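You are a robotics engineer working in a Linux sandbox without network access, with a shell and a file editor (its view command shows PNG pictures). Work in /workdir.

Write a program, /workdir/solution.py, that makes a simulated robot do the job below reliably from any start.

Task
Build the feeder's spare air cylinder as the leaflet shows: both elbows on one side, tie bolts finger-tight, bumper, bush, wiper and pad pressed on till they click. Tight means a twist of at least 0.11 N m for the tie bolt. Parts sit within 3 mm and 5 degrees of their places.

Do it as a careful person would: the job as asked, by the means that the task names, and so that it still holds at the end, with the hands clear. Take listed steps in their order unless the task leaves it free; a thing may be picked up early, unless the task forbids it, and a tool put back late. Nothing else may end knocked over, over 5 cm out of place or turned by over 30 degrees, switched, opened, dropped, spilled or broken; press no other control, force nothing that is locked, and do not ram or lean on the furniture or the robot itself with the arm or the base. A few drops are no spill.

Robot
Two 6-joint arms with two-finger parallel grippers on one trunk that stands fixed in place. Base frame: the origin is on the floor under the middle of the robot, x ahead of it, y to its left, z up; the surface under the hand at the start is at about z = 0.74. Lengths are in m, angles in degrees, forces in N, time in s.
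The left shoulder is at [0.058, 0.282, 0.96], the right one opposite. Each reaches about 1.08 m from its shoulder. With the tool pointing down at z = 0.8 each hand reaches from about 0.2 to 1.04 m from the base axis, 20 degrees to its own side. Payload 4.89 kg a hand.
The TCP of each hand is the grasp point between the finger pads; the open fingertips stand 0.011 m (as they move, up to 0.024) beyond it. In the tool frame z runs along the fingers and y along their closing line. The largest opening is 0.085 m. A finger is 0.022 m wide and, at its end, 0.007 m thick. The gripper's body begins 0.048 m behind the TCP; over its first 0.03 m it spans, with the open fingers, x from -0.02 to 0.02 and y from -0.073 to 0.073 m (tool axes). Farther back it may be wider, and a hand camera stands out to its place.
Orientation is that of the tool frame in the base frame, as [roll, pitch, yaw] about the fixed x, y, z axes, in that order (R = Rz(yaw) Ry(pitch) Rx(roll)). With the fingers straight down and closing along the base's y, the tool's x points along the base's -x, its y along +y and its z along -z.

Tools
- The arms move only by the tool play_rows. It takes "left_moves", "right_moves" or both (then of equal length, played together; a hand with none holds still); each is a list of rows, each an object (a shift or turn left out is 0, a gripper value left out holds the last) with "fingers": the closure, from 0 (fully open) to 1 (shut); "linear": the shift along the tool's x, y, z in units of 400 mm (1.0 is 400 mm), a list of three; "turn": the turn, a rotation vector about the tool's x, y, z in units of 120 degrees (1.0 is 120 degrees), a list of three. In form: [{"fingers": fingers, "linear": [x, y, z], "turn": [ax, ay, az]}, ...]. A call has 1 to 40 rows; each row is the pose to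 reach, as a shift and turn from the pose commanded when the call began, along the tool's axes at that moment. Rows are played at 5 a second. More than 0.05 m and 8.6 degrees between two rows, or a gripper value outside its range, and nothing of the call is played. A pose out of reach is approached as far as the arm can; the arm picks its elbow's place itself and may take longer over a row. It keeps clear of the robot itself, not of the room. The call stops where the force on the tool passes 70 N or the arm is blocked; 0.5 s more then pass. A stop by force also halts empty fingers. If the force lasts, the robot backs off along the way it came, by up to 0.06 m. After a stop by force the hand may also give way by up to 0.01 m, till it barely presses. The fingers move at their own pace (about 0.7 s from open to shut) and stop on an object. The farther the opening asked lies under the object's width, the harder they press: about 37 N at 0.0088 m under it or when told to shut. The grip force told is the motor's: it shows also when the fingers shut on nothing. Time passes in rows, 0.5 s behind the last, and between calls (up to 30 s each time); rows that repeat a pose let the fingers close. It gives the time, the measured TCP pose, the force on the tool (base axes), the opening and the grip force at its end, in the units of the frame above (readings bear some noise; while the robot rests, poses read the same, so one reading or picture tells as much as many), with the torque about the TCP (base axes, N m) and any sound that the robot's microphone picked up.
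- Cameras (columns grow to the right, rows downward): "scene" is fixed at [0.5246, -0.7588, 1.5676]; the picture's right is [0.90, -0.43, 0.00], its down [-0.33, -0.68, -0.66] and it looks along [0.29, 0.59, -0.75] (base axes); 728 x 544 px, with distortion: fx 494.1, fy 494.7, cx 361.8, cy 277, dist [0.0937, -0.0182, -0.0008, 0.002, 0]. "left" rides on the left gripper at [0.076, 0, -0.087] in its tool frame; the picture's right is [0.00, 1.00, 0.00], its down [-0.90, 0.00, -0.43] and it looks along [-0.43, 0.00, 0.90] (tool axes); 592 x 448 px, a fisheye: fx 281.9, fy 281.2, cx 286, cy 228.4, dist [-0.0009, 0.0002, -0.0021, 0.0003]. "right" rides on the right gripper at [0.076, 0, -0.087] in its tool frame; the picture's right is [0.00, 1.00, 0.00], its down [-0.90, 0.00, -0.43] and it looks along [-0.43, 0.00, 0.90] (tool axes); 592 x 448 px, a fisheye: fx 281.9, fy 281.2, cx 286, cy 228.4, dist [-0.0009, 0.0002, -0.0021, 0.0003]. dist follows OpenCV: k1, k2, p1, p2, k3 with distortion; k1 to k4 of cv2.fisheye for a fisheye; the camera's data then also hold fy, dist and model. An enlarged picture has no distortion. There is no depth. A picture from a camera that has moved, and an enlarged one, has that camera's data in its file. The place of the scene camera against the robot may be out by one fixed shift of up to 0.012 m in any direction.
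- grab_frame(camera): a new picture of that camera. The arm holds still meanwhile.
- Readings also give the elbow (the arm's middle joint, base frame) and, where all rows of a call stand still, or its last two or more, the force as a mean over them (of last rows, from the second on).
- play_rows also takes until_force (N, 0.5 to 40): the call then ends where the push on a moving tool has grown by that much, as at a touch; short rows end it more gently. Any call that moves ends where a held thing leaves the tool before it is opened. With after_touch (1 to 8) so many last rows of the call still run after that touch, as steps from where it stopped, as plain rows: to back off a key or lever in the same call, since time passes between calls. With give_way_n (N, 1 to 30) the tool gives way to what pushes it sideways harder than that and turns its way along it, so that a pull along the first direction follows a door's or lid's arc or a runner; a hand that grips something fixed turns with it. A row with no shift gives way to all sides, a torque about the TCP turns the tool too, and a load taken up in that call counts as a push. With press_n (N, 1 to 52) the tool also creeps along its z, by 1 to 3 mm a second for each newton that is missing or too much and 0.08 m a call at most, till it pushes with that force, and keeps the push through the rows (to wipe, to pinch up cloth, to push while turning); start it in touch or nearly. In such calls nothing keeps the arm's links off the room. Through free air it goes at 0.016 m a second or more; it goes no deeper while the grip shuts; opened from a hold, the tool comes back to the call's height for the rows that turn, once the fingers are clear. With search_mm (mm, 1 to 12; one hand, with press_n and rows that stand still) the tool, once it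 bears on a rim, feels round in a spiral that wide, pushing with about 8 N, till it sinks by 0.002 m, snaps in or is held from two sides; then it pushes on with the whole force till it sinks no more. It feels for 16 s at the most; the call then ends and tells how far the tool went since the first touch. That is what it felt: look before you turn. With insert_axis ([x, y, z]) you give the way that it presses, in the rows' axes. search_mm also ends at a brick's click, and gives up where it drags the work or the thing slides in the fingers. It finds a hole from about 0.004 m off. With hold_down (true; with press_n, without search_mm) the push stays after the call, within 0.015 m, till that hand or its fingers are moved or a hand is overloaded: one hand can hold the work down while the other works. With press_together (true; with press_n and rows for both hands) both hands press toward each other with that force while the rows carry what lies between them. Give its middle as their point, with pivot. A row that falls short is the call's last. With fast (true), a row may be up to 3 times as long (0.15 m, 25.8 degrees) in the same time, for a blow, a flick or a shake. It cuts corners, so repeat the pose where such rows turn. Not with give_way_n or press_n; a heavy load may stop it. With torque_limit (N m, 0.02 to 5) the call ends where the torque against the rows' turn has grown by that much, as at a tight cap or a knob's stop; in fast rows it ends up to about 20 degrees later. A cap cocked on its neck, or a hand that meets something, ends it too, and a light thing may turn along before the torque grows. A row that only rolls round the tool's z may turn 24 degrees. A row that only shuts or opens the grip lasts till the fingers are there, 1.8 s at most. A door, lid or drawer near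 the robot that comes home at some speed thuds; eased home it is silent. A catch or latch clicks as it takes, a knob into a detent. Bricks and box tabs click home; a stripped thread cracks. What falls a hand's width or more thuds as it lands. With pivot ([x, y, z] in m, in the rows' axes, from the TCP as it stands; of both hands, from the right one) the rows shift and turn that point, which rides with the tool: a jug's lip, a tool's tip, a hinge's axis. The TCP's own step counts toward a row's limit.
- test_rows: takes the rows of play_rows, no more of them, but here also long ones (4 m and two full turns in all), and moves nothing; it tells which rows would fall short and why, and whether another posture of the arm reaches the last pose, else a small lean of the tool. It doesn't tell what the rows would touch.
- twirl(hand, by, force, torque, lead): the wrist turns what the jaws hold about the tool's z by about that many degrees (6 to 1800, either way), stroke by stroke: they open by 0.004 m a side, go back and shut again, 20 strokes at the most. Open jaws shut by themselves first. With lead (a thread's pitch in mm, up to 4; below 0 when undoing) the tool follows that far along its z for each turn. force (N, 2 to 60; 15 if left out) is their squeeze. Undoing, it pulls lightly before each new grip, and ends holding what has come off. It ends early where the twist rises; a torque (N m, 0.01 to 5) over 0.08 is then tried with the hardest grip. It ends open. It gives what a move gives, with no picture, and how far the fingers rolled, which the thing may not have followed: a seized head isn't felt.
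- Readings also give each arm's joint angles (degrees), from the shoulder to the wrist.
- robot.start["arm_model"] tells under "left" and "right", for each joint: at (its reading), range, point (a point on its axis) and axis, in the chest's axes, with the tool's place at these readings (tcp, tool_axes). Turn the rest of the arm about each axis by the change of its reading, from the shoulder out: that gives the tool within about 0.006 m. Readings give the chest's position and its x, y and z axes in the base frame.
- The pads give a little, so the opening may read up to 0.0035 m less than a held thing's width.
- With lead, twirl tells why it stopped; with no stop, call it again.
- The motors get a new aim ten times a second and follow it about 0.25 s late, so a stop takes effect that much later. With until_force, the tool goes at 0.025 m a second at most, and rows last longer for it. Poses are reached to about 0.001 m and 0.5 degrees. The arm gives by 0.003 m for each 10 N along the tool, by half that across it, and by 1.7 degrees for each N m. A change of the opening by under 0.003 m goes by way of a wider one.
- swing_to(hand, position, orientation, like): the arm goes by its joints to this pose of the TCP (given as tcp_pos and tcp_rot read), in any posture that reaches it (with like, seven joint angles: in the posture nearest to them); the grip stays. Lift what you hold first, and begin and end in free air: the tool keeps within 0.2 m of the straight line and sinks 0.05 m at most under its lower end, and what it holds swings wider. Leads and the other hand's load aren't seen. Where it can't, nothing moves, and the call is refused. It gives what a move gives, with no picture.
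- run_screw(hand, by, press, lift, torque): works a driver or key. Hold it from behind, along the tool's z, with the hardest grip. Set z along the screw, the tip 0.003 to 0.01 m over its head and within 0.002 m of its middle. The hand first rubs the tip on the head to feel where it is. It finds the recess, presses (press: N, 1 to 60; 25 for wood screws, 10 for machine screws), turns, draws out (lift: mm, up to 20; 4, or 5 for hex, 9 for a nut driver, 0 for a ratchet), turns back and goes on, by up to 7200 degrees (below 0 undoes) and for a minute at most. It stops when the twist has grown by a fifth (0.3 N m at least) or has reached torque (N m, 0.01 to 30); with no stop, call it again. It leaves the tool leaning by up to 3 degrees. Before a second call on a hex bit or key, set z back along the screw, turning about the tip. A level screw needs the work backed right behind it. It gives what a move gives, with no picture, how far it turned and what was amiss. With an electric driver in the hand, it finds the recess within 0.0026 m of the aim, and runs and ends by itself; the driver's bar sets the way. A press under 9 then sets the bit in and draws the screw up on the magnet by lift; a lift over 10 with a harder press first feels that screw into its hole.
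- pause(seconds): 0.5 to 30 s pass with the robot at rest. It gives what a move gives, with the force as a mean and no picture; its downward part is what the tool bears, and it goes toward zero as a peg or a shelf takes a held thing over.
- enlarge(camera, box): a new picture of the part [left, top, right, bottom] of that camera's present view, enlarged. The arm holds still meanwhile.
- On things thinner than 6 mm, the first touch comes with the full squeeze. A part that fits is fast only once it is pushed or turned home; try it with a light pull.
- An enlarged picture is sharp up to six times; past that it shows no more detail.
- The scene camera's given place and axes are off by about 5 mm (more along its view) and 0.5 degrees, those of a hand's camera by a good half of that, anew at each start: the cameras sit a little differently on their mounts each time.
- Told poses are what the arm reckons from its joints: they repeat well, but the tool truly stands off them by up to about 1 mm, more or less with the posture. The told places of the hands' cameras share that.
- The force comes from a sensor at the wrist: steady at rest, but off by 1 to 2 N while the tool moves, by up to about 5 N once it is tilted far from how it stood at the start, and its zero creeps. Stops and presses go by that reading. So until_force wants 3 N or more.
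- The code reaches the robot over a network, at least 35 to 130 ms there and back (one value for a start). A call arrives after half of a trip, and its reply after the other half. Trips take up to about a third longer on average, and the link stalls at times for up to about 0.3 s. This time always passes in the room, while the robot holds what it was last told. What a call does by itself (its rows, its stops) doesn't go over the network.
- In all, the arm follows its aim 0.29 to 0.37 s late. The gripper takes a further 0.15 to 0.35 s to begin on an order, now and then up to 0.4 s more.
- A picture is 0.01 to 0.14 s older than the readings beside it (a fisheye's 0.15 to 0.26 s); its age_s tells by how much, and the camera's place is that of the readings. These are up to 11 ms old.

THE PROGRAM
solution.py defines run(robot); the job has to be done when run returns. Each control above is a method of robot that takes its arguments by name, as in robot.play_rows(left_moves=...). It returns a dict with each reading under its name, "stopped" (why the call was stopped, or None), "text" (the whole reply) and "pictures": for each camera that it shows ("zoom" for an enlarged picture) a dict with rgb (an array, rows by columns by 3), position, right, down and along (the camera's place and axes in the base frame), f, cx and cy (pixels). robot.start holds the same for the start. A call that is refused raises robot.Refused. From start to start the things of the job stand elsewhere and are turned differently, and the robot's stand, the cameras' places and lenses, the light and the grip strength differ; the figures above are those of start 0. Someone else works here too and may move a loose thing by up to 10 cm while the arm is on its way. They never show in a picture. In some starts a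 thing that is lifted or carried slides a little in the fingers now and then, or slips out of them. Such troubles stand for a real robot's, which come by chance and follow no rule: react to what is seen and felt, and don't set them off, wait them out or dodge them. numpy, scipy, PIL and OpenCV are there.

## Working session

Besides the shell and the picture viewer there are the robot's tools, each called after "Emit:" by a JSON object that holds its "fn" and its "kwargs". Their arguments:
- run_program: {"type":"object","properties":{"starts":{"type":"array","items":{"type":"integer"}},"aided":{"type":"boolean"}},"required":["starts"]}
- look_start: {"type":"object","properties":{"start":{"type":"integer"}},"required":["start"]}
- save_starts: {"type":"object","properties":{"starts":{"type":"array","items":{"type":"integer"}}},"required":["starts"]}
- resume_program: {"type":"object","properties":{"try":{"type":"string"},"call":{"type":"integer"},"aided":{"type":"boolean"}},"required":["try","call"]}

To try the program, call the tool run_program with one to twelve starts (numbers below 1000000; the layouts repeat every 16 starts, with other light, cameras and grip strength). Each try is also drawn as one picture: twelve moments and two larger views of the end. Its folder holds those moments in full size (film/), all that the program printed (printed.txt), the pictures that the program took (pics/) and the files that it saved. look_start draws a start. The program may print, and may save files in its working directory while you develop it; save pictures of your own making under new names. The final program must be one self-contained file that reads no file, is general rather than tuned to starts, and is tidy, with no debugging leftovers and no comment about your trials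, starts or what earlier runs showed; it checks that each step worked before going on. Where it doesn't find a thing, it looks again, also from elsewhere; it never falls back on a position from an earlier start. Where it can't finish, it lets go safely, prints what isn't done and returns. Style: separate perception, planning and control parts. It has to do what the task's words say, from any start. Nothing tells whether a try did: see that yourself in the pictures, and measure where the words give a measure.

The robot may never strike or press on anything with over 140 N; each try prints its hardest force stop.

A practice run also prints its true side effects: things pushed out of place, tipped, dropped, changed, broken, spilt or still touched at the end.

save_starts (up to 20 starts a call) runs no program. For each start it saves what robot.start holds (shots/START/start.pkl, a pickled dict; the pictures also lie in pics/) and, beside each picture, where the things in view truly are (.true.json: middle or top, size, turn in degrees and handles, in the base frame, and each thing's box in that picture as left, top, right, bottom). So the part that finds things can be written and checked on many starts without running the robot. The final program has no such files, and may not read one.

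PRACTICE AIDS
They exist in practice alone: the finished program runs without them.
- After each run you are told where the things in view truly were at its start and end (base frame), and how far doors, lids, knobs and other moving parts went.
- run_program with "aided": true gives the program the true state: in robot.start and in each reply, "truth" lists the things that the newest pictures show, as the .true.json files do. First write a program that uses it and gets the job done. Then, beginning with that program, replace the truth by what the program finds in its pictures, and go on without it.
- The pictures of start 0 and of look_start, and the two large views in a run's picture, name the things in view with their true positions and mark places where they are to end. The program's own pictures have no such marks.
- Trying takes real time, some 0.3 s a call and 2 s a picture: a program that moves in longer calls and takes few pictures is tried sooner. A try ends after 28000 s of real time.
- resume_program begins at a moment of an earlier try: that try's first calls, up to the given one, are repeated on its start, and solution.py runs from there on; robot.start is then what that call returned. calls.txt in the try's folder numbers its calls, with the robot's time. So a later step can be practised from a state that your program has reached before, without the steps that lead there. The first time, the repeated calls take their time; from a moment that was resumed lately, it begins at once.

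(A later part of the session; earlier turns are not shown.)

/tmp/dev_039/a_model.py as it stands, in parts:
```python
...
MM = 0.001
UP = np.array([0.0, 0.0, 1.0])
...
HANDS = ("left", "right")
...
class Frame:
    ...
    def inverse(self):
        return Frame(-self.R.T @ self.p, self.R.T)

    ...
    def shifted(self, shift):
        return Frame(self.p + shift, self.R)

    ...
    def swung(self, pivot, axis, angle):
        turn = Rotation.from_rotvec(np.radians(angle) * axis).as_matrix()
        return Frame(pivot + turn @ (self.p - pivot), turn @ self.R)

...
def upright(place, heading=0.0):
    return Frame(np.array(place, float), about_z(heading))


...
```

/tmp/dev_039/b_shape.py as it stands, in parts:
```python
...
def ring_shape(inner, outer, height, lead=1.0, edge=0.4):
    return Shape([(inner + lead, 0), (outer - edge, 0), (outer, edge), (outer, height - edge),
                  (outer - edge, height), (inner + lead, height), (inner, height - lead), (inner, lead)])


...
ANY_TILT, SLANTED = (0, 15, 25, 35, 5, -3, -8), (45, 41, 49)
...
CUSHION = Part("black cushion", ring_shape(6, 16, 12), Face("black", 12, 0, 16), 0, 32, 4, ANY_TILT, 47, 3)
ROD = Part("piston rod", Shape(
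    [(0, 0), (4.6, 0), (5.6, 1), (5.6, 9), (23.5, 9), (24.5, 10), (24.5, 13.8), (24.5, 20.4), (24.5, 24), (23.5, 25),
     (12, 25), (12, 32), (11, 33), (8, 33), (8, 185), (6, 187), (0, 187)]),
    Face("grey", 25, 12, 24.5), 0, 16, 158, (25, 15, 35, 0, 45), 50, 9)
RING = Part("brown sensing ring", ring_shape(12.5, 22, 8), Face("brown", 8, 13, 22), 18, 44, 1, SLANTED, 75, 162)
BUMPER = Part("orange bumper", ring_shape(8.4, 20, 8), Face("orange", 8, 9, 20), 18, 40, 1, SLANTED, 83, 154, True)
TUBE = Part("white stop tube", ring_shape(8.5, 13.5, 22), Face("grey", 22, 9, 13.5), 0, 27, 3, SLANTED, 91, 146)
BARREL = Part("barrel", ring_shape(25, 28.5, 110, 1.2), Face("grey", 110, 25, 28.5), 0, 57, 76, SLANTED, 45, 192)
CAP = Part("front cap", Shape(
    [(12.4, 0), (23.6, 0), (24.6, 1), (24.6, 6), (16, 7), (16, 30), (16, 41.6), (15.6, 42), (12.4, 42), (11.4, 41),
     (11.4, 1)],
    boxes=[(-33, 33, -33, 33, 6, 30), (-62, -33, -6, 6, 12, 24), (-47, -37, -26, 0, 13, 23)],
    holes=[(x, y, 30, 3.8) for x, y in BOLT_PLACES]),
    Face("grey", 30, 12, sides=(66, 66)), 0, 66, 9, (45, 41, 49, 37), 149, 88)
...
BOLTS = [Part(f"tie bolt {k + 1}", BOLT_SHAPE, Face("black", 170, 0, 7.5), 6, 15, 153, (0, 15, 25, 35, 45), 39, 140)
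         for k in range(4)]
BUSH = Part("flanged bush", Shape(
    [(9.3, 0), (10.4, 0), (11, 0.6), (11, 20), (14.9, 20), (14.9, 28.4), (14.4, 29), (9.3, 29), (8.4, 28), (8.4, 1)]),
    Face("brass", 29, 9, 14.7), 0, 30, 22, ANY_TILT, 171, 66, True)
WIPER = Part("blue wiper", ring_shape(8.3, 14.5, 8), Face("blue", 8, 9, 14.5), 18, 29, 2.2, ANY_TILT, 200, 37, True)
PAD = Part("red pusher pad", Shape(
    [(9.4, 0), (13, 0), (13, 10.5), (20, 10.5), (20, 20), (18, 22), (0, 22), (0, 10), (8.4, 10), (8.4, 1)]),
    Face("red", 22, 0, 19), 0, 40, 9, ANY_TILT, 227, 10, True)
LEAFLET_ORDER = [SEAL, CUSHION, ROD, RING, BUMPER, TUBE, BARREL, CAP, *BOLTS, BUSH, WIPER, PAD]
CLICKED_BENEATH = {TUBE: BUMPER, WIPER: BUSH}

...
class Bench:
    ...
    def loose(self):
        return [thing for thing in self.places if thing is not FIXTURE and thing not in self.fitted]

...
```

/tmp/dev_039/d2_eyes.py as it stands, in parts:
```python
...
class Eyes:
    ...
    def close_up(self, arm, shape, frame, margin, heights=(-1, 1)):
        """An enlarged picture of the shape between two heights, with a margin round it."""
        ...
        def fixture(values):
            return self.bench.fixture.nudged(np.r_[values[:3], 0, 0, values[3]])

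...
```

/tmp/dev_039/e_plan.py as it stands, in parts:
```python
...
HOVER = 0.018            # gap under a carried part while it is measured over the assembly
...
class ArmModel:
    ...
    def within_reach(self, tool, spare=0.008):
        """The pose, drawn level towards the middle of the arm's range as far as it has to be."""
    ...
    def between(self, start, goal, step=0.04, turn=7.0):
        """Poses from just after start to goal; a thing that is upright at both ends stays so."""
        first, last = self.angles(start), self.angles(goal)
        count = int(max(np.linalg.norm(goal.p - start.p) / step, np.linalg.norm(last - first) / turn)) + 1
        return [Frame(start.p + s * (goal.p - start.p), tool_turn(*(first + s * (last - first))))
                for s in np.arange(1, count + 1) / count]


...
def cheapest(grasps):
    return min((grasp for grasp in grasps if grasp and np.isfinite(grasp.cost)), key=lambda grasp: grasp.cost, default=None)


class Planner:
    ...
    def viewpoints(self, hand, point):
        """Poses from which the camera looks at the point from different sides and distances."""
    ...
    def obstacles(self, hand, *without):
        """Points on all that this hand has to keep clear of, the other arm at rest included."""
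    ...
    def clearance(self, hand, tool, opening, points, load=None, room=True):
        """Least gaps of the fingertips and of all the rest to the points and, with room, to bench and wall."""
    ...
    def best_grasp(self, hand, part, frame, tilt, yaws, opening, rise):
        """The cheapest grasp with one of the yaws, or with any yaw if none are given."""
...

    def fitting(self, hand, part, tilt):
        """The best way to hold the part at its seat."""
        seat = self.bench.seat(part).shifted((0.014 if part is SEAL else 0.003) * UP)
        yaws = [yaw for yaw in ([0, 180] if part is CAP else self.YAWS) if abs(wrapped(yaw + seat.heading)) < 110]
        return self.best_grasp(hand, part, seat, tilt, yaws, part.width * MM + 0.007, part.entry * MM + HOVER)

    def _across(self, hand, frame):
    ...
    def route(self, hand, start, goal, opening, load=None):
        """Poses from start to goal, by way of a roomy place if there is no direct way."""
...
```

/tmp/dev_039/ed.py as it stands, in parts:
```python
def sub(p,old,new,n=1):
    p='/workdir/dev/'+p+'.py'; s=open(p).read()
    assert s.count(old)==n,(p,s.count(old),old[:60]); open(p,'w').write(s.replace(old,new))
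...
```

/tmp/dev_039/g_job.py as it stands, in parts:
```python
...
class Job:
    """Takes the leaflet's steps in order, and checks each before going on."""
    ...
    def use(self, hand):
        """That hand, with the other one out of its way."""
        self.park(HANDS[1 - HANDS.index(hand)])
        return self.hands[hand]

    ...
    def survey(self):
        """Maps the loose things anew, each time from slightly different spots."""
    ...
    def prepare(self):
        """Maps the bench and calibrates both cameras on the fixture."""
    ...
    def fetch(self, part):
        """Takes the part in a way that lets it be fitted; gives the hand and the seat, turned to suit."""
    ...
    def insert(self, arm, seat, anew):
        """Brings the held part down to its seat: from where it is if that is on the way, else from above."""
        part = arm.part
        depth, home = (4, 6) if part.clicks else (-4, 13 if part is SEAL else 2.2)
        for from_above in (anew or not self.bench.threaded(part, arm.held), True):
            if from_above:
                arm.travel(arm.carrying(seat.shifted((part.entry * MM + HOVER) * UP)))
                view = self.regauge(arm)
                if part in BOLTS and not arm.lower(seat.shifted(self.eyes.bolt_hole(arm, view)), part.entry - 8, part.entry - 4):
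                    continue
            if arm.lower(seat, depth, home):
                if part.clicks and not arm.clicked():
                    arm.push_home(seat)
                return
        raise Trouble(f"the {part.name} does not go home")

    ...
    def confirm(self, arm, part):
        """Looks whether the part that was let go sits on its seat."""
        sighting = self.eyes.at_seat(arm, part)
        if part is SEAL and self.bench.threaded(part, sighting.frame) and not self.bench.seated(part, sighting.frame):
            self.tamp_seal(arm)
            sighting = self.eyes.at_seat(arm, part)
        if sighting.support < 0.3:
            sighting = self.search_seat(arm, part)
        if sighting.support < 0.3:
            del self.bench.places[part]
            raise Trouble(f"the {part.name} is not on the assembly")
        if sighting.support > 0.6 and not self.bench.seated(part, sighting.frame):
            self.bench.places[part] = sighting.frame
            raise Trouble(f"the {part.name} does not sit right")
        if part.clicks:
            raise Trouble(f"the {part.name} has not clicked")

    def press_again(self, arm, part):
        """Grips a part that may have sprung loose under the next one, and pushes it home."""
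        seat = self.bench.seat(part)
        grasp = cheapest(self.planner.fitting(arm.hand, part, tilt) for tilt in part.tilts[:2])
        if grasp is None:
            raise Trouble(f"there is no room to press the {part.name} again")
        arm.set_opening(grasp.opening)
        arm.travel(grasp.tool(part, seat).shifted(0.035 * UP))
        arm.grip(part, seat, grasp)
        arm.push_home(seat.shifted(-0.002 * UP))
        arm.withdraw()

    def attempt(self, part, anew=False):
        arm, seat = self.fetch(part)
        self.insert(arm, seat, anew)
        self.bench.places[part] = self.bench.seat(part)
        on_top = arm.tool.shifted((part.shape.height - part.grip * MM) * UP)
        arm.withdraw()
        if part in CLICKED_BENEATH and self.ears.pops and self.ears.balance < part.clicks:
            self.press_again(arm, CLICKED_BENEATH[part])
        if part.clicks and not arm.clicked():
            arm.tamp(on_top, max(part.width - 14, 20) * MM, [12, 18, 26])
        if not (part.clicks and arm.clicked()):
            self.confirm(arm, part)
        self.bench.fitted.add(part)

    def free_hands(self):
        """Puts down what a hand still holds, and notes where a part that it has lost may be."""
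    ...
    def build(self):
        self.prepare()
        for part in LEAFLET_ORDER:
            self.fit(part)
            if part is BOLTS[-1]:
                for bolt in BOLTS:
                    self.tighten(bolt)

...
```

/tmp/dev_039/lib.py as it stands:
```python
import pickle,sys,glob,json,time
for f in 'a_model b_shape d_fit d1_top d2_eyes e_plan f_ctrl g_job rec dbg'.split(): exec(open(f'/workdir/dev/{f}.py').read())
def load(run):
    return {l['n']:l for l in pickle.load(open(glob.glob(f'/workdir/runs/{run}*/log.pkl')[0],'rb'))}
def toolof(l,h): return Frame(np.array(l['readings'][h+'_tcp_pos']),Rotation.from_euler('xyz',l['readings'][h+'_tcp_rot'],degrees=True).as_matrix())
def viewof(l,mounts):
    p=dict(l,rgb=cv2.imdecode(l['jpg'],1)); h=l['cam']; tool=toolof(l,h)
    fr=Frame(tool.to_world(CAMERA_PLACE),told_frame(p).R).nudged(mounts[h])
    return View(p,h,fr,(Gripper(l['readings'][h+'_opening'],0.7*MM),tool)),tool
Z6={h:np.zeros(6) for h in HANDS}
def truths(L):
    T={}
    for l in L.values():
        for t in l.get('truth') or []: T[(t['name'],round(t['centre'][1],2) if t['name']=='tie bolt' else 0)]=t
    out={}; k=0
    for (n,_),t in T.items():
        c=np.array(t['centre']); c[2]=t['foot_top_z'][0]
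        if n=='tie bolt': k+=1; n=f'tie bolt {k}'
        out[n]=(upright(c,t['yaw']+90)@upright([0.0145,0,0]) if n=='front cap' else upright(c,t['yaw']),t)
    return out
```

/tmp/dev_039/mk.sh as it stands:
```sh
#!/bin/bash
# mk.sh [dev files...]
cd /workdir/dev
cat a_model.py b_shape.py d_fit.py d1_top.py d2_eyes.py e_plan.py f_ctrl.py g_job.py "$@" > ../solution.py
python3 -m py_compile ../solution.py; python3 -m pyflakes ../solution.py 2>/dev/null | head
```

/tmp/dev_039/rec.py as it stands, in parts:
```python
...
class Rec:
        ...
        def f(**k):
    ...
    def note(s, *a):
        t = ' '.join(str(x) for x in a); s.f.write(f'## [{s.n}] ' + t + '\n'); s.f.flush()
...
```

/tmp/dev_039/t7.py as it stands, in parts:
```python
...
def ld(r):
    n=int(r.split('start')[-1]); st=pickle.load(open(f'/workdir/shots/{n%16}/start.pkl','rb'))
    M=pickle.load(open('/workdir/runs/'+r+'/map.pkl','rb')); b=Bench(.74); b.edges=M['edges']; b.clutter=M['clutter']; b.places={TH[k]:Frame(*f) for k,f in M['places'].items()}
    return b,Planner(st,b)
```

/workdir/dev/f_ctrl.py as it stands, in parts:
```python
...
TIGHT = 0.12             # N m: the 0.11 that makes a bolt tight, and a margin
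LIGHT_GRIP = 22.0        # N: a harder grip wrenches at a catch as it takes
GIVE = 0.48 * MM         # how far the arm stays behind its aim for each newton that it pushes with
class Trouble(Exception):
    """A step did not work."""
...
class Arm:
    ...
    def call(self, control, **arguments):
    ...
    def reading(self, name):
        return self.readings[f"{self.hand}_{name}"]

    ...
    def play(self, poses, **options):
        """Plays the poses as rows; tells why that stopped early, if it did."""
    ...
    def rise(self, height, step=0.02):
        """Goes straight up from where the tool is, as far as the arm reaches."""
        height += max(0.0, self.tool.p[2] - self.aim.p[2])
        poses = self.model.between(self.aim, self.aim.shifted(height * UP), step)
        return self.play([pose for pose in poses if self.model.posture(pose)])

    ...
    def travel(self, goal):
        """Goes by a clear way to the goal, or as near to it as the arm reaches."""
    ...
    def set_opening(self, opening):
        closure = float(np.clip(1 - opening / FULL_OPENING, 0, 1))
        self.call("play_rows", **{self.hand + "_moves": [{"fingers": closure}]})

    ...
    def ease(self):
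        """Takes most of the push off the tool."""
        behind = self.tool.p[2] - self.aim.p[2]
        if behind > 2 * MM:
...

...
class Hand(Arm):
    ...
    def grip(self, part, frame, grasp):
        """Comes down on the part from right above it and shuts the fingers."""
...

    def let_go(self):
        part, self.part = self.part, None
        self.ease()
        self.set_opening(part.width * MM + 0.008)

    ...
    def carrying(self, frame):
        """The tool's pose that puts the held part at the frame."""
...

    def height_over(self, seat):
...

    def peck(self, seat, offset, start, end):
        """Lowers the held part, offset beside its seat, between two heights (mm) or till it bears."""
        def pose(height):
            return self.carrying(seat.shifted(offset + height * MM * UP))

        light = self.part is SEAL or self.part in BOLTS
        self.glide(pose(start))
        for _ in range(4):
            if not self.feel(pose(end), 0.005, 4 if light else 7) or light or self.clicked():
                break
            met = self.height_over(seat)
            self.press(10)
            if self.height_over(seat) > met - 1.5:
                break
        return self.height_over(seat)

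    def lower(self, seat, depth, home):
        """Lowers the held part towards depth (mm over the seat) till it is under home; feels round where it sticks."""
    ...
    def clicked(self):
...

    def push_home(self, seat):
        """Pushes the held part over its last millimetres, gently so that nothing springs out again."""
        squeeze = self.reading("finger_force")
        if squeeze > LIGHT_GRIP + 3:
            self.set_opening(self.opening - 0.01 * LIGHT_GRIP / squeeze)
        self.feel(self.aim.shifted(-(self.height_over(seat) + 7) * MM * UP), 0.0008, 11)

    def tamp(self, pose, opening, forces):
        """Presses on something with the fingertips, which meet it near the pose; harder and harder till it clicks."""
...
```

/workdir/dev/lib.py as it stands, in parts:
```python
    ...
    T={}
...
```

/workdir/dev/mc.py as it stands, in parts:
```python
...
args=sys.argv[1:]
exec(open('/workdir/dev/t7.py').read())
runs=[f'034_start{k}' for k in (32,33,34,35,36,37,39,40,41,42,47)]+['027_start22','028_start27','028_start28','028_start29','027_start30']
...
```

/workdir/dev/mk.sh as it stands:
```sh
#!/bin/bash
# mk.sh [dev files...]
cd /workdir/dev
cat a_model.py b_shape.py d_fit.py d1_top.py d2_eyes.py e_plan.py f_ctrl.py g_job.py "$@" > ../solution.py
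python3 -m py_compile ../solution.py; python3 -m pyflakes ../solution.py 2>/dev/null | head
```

```bash
cd /workdir/dev && cat ed.py && python3 - <<'E'
exec(open('/workdir/dev/ed.py').read())
sub('f_ctrl.py','LIGHT_GRIP = 22.0 ','LIGHT_GRIP = 26.0 ')
sub('f_ctrl.py','''            if self.height_over(seat) > met - 1.5:
                break''','''            if self.clicked() or not end < self.height_over(seat) < met - 1.5:
                break''')
sub('f_ctrl.py','''    def push_home(self, seat):
        """Pushes the held part over its last millimetres, gently so that nothing springs out again."""
        squeeze = self.reading("finger_force")
        if squeeze > LIGHT_GRIP + 3:
            self.set_opening(self.opening - 0.01 * LIGHT_GRIP / squeeze)
''','''    def slacken(self):
        """Halves a hard grip."""
        if self.reading("finger_force") > LIGHT_GRIP:
            self.set_opening((self.part.width - 5.3) * MM)

    def push_home(self, seat):
        """Pushes the held part over its last millimetres, gently so that nothing springs out again."""
''')
sub('b_shape.py','CLICKED_BENEATH = {TUBE: BUMPER, WIPER: BUSH}','CLICKED_BENEATH = {TUBE: [BUMPER], WIPER: [BUSH], PAD: [BUSH, WIPER]}')
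sub('e_plan.py','''    def fitting(self, hand, part, tilt):
        """The best way to hold the part at its seat."""''','''    def fitting(self, hand, part, tilt, opening=None):
        """The best way to hold the part at its seat."""''')
sub('e_plan.py','''        return self.best_grasp(hand, part, seat, tilt, yaws, part.width * MM + 0.007, part.entry * MM + HOVER)
''','''        return self.best_grasp(hand, part, seat, tilt, yaws, opening or part.width * MM + 0.007, part.entry * MM + HOVER)

    def regripping(self, part):
        """The best way to grip a fitted part again, past those that sit over it."""
        def shuts_freely(grasp):
            tool = grasp.tool(part, self.bench.seat(part))
            return self.clearance(grasp.hand, tool, part.width * MM, self.obstacles(grasp.hand, part))[1] > 0.004

        grasps = [self.fitting(hand, part, tilt, PAD.width * MM + 0.007) for hand in HANDS for tilt in {*part.tilts, *SLANTED}]
        return cheapest(grasp for grasp in grasps if grasp and shuts_freely(grasp))
''')
sub('g_job.py','''            if arm.lower(seat, depth, home):''','''            if part.clicks:
                arm.slacken()
            if arm.lower(seat, depth, home):''')
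between('g_job.py','    def press_again(self, arm, part):','    def attempt(','''    def press_again(self, part):
        """Grips a part that may have sprung loose under a later one, and pushes it home."""
        seat, grasp = self.bench.seat(part), self.planner.regripping(part)
        if grasp is None:
            raise Trouble(f"there is no room to press the {part.name} again")
        arm = self.use(grasp.hand)
        over = grasp.tool(part, seat).shifted((part.entry + 22) * MM * UP)
        arm.set_opening(grasp.opening)
        arm.travel(over)
        arm.grip(part, seat, grasp)
        arm.slacken()
        arm.push_home(seat.shifted(-0.002 * UP))
        arm.let_go()
        arm.set_opening(grasp.opening)
        arm.rise(over.p[2] - arm.aim.p[2])

''')
sub('g_job.py','''        if part in CLICKED_BENEATH and self.ears.pops and self.ears.balance < part.clicks:
            self.press_again(arm, CLICKED_BENEATH[part])
        if part.clicks and not arm.clicked():
            arm.tamp(on_top, max(part.width - 14, 20) * MM, [12, 18, 26])''','''        for beneath in CLICKED_BENEATH.get(part, ()):
            if self.ears.pops and self.ears.balance < part.clicks:
                self.press_again(beneath)
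                self.use(arm.hand).travel(on_top.shifted(0.022 * UP))
        if part.clicks and not arm.clicked():
            arm.tamp(on_top, max(part.width - 14, 20) * MM, [12, 18, 26])''')
E
sed -n '/def press_again/,/def free_hands/p' g_job.py; cat t7.py
```

```text
def sub(p,old,new,n=1):
    p='/workdir/dev/'+p+'.py'; s=open(p).read()
    assert s.count(old)==n,(p,s.count(old),old[:60]); open(p,'w').write(s.replace(old,new))
def between(p,a,b,new):
    p='/workdir/dev/'+p+'.py'; s=open(p).read(); i=s.index(a); j=s.index(b,i) if b else len(s)
    open(p,'w').write(s[:i]+new+s[j:])
    def press_again(self, arm, part):
        """Grips a part that may have sprung loose under the next one, and pushes it home."""
        seat = self.bench.seat(part)
        grasp = cheapest(self.planner.fitting(arm.hand, part, tilt) for tilt in part.tilts[:2])
        if grasp is None:
            raise Trouble(f"there is no room to press the {part.name} again")
        arm.set_opening(grasp.opening)
        arm.travel(grasp.tool(part, seat).shifted(0.035 * UP))
        arm.grip(part, seat, grasp)
        arm.push_home(seat.shifted(-0.002 * UP))
        arm.withdraw()

    def attempt(self, part, anew=False):
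        arm, seat = self.fetch(part)
        self.insert(arm, seat, anew)
        self.bench.places[part] = self.bench.seat(part)
        on_top = arm.tool.shifted((part.shape.height - part.grip * MM) * UP)
        arm.withdraw()
        if part in CLICKED_BENEATH and self.ears.pops and self.ears.balance < part.clicks:
            self.press_again(arm, CLICKED_BENEATH[part])
        if part.clicks and not arm.clicked():
            arm.tamp(on_top, max(part.width - 14, 20) * MM, [12, 18, 26])
        if not (part.clicks and arm.clicked()):
            self.confirm(arm, part)
        self.bench.fitted.add(part)

    def free_hands(self):
exec(open('/workdir/dev/lib.py').read())
TH={t.name:t for t in (FIXTURE,*RACKS,*LEAFLET_ORDER)}
def ld(r):
    n=int(r.split('start')[-1]); st=pickle.load(open(f'/workdir/shots/{n%16}/start.pkl','rb'))
    M=pickle.load(open('/workdir/runs/'+r+'/map.pkl','rb')); b=Bench(.74); b.edges=M['edges']; b.clutter=M['clutter']; b.places={TH[k]:Frame(*f) for k,f in M['places'].items()}
    return b,Planner(st,b)Traceback (most recent call last):
  File "<stdin>", line 2, in <module>
  File "<string>", line 2, in sub
FileNotFoundError: [Errno 2] No such file or directory: '/workdir/dev/f_ctrl.py.py'
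```

```bash
cd /workdir/dev && python3 - <<'E'
exec(open('/workdir/dev/ed.py').read())
sub('f_ctrl','LIGHT_GRIP = 22.0 ','LIGHT_GRIP = 26.0 ')
sub('f_ctrl','''            if self.height_over(seat) > met - 1.5:
                break''','''            if self.clicked() or not end < self.height_over(seat) < met - 1.5:
                break''')
sub('f_ctrl','''    def push_home(self, seat):
        """Pushes the held part over its last millimetres, gently so that nothing springs out again."""
        squeeze = self.reading("finger_force")
        if squeeze > LIGHT_GRIP + 3:
            self.set_opening(self.opening - 0.01 * LIGHT_GRIP / squeeze)
''','''    def slacken(self):
        """Halves a hard grip."""
        if self.reading("finger_force") > LIGHT_GRIP:
            self.set_opening((self.part.width - 5.3) * MM)

    def push_home(self, seat):
        """Pushes the held part over its last millimetres, gently so that nothing springs out again."""
''')
sub('b_shape','CLICKED_BENEATH = {TUBE: BUMPER, WIPER: BUSH}','CLICKED_BENEATH = {TUBE: [BUMPER], WIPER: [BUSH], PAD: [BUSH, WIPER]}')
sub('e_plan','''    def fitting(self, hand, part, tilt):
        """The best way to hold the part at its seat."""''','''    def fitting(self, hand, part, tilt, opening=None):
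        """The best way to hold the part at its seat."""''')
sub('e_plan','''        return self.best_grasp(hand, part, seat, tilt, yaws, part.width * MM + 0.007, part.entry * MM + HOVER)
''','''        return self.best_grasp(hand, part, seat, tilt, yaws, opening or part.width * MM + 0.007, part.entry * MM + HOVER)

    def regripping(self, part):
        """The best way to grip a fitted part again, past those that sit over it."""
        def shuts_freely(grasp):
            tool = grasp.tool(part, self.bench.seat(part))
            return self.clearance(grasp.hand, tool, part.width * MM, self.obstacles(grasp.hand, part))[1] > 0.004

        opening = (PAD if PAD not in self.bench.loose() else part).width * MM + 0.007
        grasps = [self.fitting(hand, part, tilt, opening) for hand in HANDS for tilt in {*part.tilts, *SLANTED}]
        return cheapest(grasp for grasp in grasps if grasp and shuts_freely(grasp))
''')
sub('e_plan','''    def regripping(self, part):
        """The best way to grip a fitted part again, past those that sit over it."""''','''    def regripping(self, part, above):
        """The best way to grip a fitted part again, past one that sits above it."""''')
sub('e_plan','(PAD if PAD not in self.bench.loose() else part).width * MM','max(part.width, above.width) * MM')
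sub('g_job','''            if arm.lower(seat, depth, home):''','''            if part.clicks:
                arm.slacken()
            if arm.lower(seat, depth, home):''')
between('g_job','    def press_again(self, arm, part):','    def attempt(','''    def press_again(self, part, above):
        """Grips a part that may have sprung loose under a later one, and pushes it home."""
        seat, grasp = self.bench.seat(part), self.planner.regripping(part, above)
        if grasp is None:
            raise Trouble(f"there is no room to press the {part.name} again")
        arm, rise = self.use(grasp.hand), part.entry * MM + HOVER
        arm.set_opening(grasp.opening)
        arm.travel(grasp.tool(part, seat).shifted(rise * UP))
        arm.grip(part, seat, grasp)
        arm.slacken()
        arm.push_home(seat.shifted(-0.002 * UP))
        arm.let_go(grasp.opening)
        arm.rise(rise)

''')
sub('f_ctrl','''    def let_go(self):
        part, self.part = self.part, None
        self.ease()
        self.set_opening(part.width * MM + 0.008)''','''    def let_go(self, opening=None):
        part, self.part = self.part, None
        self.ease()
        self.set_opening(opening or part.width * MM + 0.008)''')
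sub('g_job','''        if part in CLICKED_BENEATH and self.ears.pops and self.ears.balance < part.clicks:
            self.press_again(arm, CLICKED_BENEATH[part])
        if part.clicks and not arm.clicked():
            arm.tamp(on_top''','''        for beneath in CLICKED_BENEATH.get(part, ()):
            if self.ears.pops and self.ears.balance < part.clicks:
                self.press_again(beneath, part)
        if part.clicks and not arm.clicked():
            self.use(arm.hand).tamp(on_top''')
E
export OMP_NUM_THREADS=1; python3 - <<'E'
exec(open('/workdir/dev/t7.py').read())
for r in ('039_start48','039_start45','039_start63','039_start58'):
    b,P=ld(r)
    for top,low in ((TUBE,BUMPER),(WIPER,BUSH),(PAD,BUSH),(PAD,WIPER)):
        for p in LEAFLET_ORDER[:LEAFLET_ORDER.index(top)+1]: b.places[p]=b.seat(p); b.fitted.add(p)
        g=P.regripping(low,top); print(r,top.name,low.name,g and (g.hand,g.yaw,g.tilt,round(g.cost,2)))
E
```

```text
039_start48 white stop tube orange bumper ('right', np.int64(0), 49, np.float64(0.25))
039_start48 blue wiper flanged bush ('right', np.int64(0), 5, np.float64(1.17))
039_start48 red pusher pad flanged bush None
039_start48 red pusher pad blue wiper None
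039_start45 white stop tube orange bumper ('right', np.int64(30), 49, np.float64(0.25))
039_start45 blue wiper flanged bush ('left', np.int64(0), 5, np.float64(1.17))
039_start45 red pusher pad flanged bush None
039_start45 red pusher pad blue wiper None
039_start63 white stop tube orange bumper ('right', np.int64(0), 49, np.float64(0.25))
039_start63 blue wiper flanged bush ('right', np.int64(0), 5, np.float64(1.39))
039_start63 red pusher pad flanged bush None
039_start63 red pusher pad blue wiper None
039_start58 white stop tube orange bumper ('right', np.int64(0), 49, np.float64(0.25))
039_start58 blue wiper flanged bush ('right', np.int64(0), 5, np.float64(1.17))
039_start58 red pusher pad flanged bush None
039_start58 red pusher pad blue wiper None
```

```bash
cd /workdir/dev && cat > x3.py <<'E'


def _build(s):
    s.prepare()
    R = s.hands['left'].robot
    rng = np.random.default_rng(int(abs(s.bench.fixture.p[0]) * 1e8))
    parts = [BOLTS[0], BOLTS[1], TUBE, BUSH, PAD, CUSHION, [RING, BUMPER, WIPER][rng.integers(3)], [ROD, BARREL, CAP, ROD][rng.integers(4)]]
    dropped = []
    for part in parts:
        try:
            s.free_hands()
            arm, seat = s.fetch(part)
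            goal = arm.model.within_reach(arm.carrying(seat.shifted((part.entry * MM + HOVER) * UP)), 0.004)
            path = s.planner.route(arm.hand, arm.aim, goal, arm.opening, (part.shape, arm.hold))
            first = min(k for k, p in enumerate(path) if np.linalg.norm((p.p - arm.aim.p)[:2]) > 0.01)
            k = int(rng.integers(max(first - 1, 1), max(len(path) - 2, first + 1)))
            path = path + path[-1:] * 3
            arm.play(path[:k])
            tip = rng.uniform(-7, 7) * (rng.random() < 0.6)
            poses = [p.swung(p.p, p.R[:, 1], tip * (i + 1)) for i, p in enumerate(path[k:k + 3])]
            steps = [arm.aim.inverse() @ p for p in poses]
            rows = [dict(linear=(q.p / 0.4).tolist(), turn=(Rotation.from_matrix(q.R).as_rotvec(degrees=True) / 120).tolist(), fingers=float(max(0, 1 - (arm.opening + 0.012) / 0.085))) for q in steps]
            arm.part = None
            arm.call('play_rows', **{arm.hand + '_moves': rows}, fast=True); arm.aim = arm.tool
            R.note('DROP', part.name, arm.tool.p); dropped.append(part)
        except Trouble as t: print('skip', t)
    s.free_hands()
    n0 = len(R.pics); s.survey()
    T = {}
    for l in R.pics[n0:]:
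        for t in l['truth']: T[(t['name'], round(t['centre'][0], 2), round(t['centre'][1], 2)) if t['name'] == 'tie bolt' else t['name']] = t
    for t in T.values():
        part = next((p for p in LEAFLET_ORDER if p.name.startswith(t['name']) or t['name'] in p.name), None)
        if part is None or not (t['tilt'] > 6 or (part in dropped and part not in BOLTS)): continue
        print(t['name'], t['centre'], t['tilt'])
        c = np.array(t['centre'])
        try:
            arm = s.use('left' if c[1] > 0 else 'right')
            size = max(part.shape.height, 2 * part.shape.span) * 1000
            for pose in list(s.planner.viewpoints(arm.hand, c)):
                arm.travel(pose)
                s.eyes.close_up(arm, ring_shape(2, size / 2, min(size, 50)), upright(c - min(size, 50) / 2 * MM * UP), 0.015)
                b = s.bench
                R.pics[-1]['ctx'] = dict(kind='examine', part=part.name, true=t, mounts={h: m.copy() for h, m in s.eyes.mounts.items()}, places={t.name: (f.p, f.R) for t, f in b.places.items()}, fitted=[])
        except Trouble as e: print('skip', e)
Job.build = _build
_run = run
def run(robot):
    job = Job(robot); job.build()
E
./mk.sh rec.py x3.py spy.py
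```

```text
(no output)
```

```bash
cd /workdir/dev && sed -i 's/max(part.width, above.width) \* MM + 0.007/max(part.width, above.width) * MM + 0.01/' e_plan.py && export OMP_NUM_THREADS=1; python3 - <<'E'
exec(open('/workdir/dev/t7.py').read())
for r in ('039_start48','039_start45','039_start63','039_start58'):
    b,P=ld(r)
    for top,low in ((WIPER,BUSH),(PAD,BUSH),(PAD,WIPER)):
        for p in LEAFLET_ORDER[:LEAFLET_ORDER.index(top)+1]: b.places[p]=b.seat(p); b.fitted.add(p)
        g=P.regripping(low,top); print(r,top.name,low.name,g and (g.hand,int(g.yaw),g.tilt,round(float(g.cost),2)))
E
```

```text
039_start48 blue wiper flanged bush ('right', 0, 0, 0.79)
039_start48 red pusher pad flanged bush None
039_start48 red pusher pad blue wiper None
039_start45 blue wiper flanged bush ('left', 0, 0, 0.79)
039_start45 red pusher pad flanged bush None
039_start45 red pusher pad blue wiper None
039_start63 blue wiper flanged bush ('right', 0, 5, 1.18)
039_start63 red pusher pad flanged bush None
039_start63 red pusher pad blue wiper None
039_start58 blue wiper flanged bush ('right', 0, 0, 0.79)
039_start58 red pusher pad flanged bush None
039_start58 red pusher pad blue wiper None
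```

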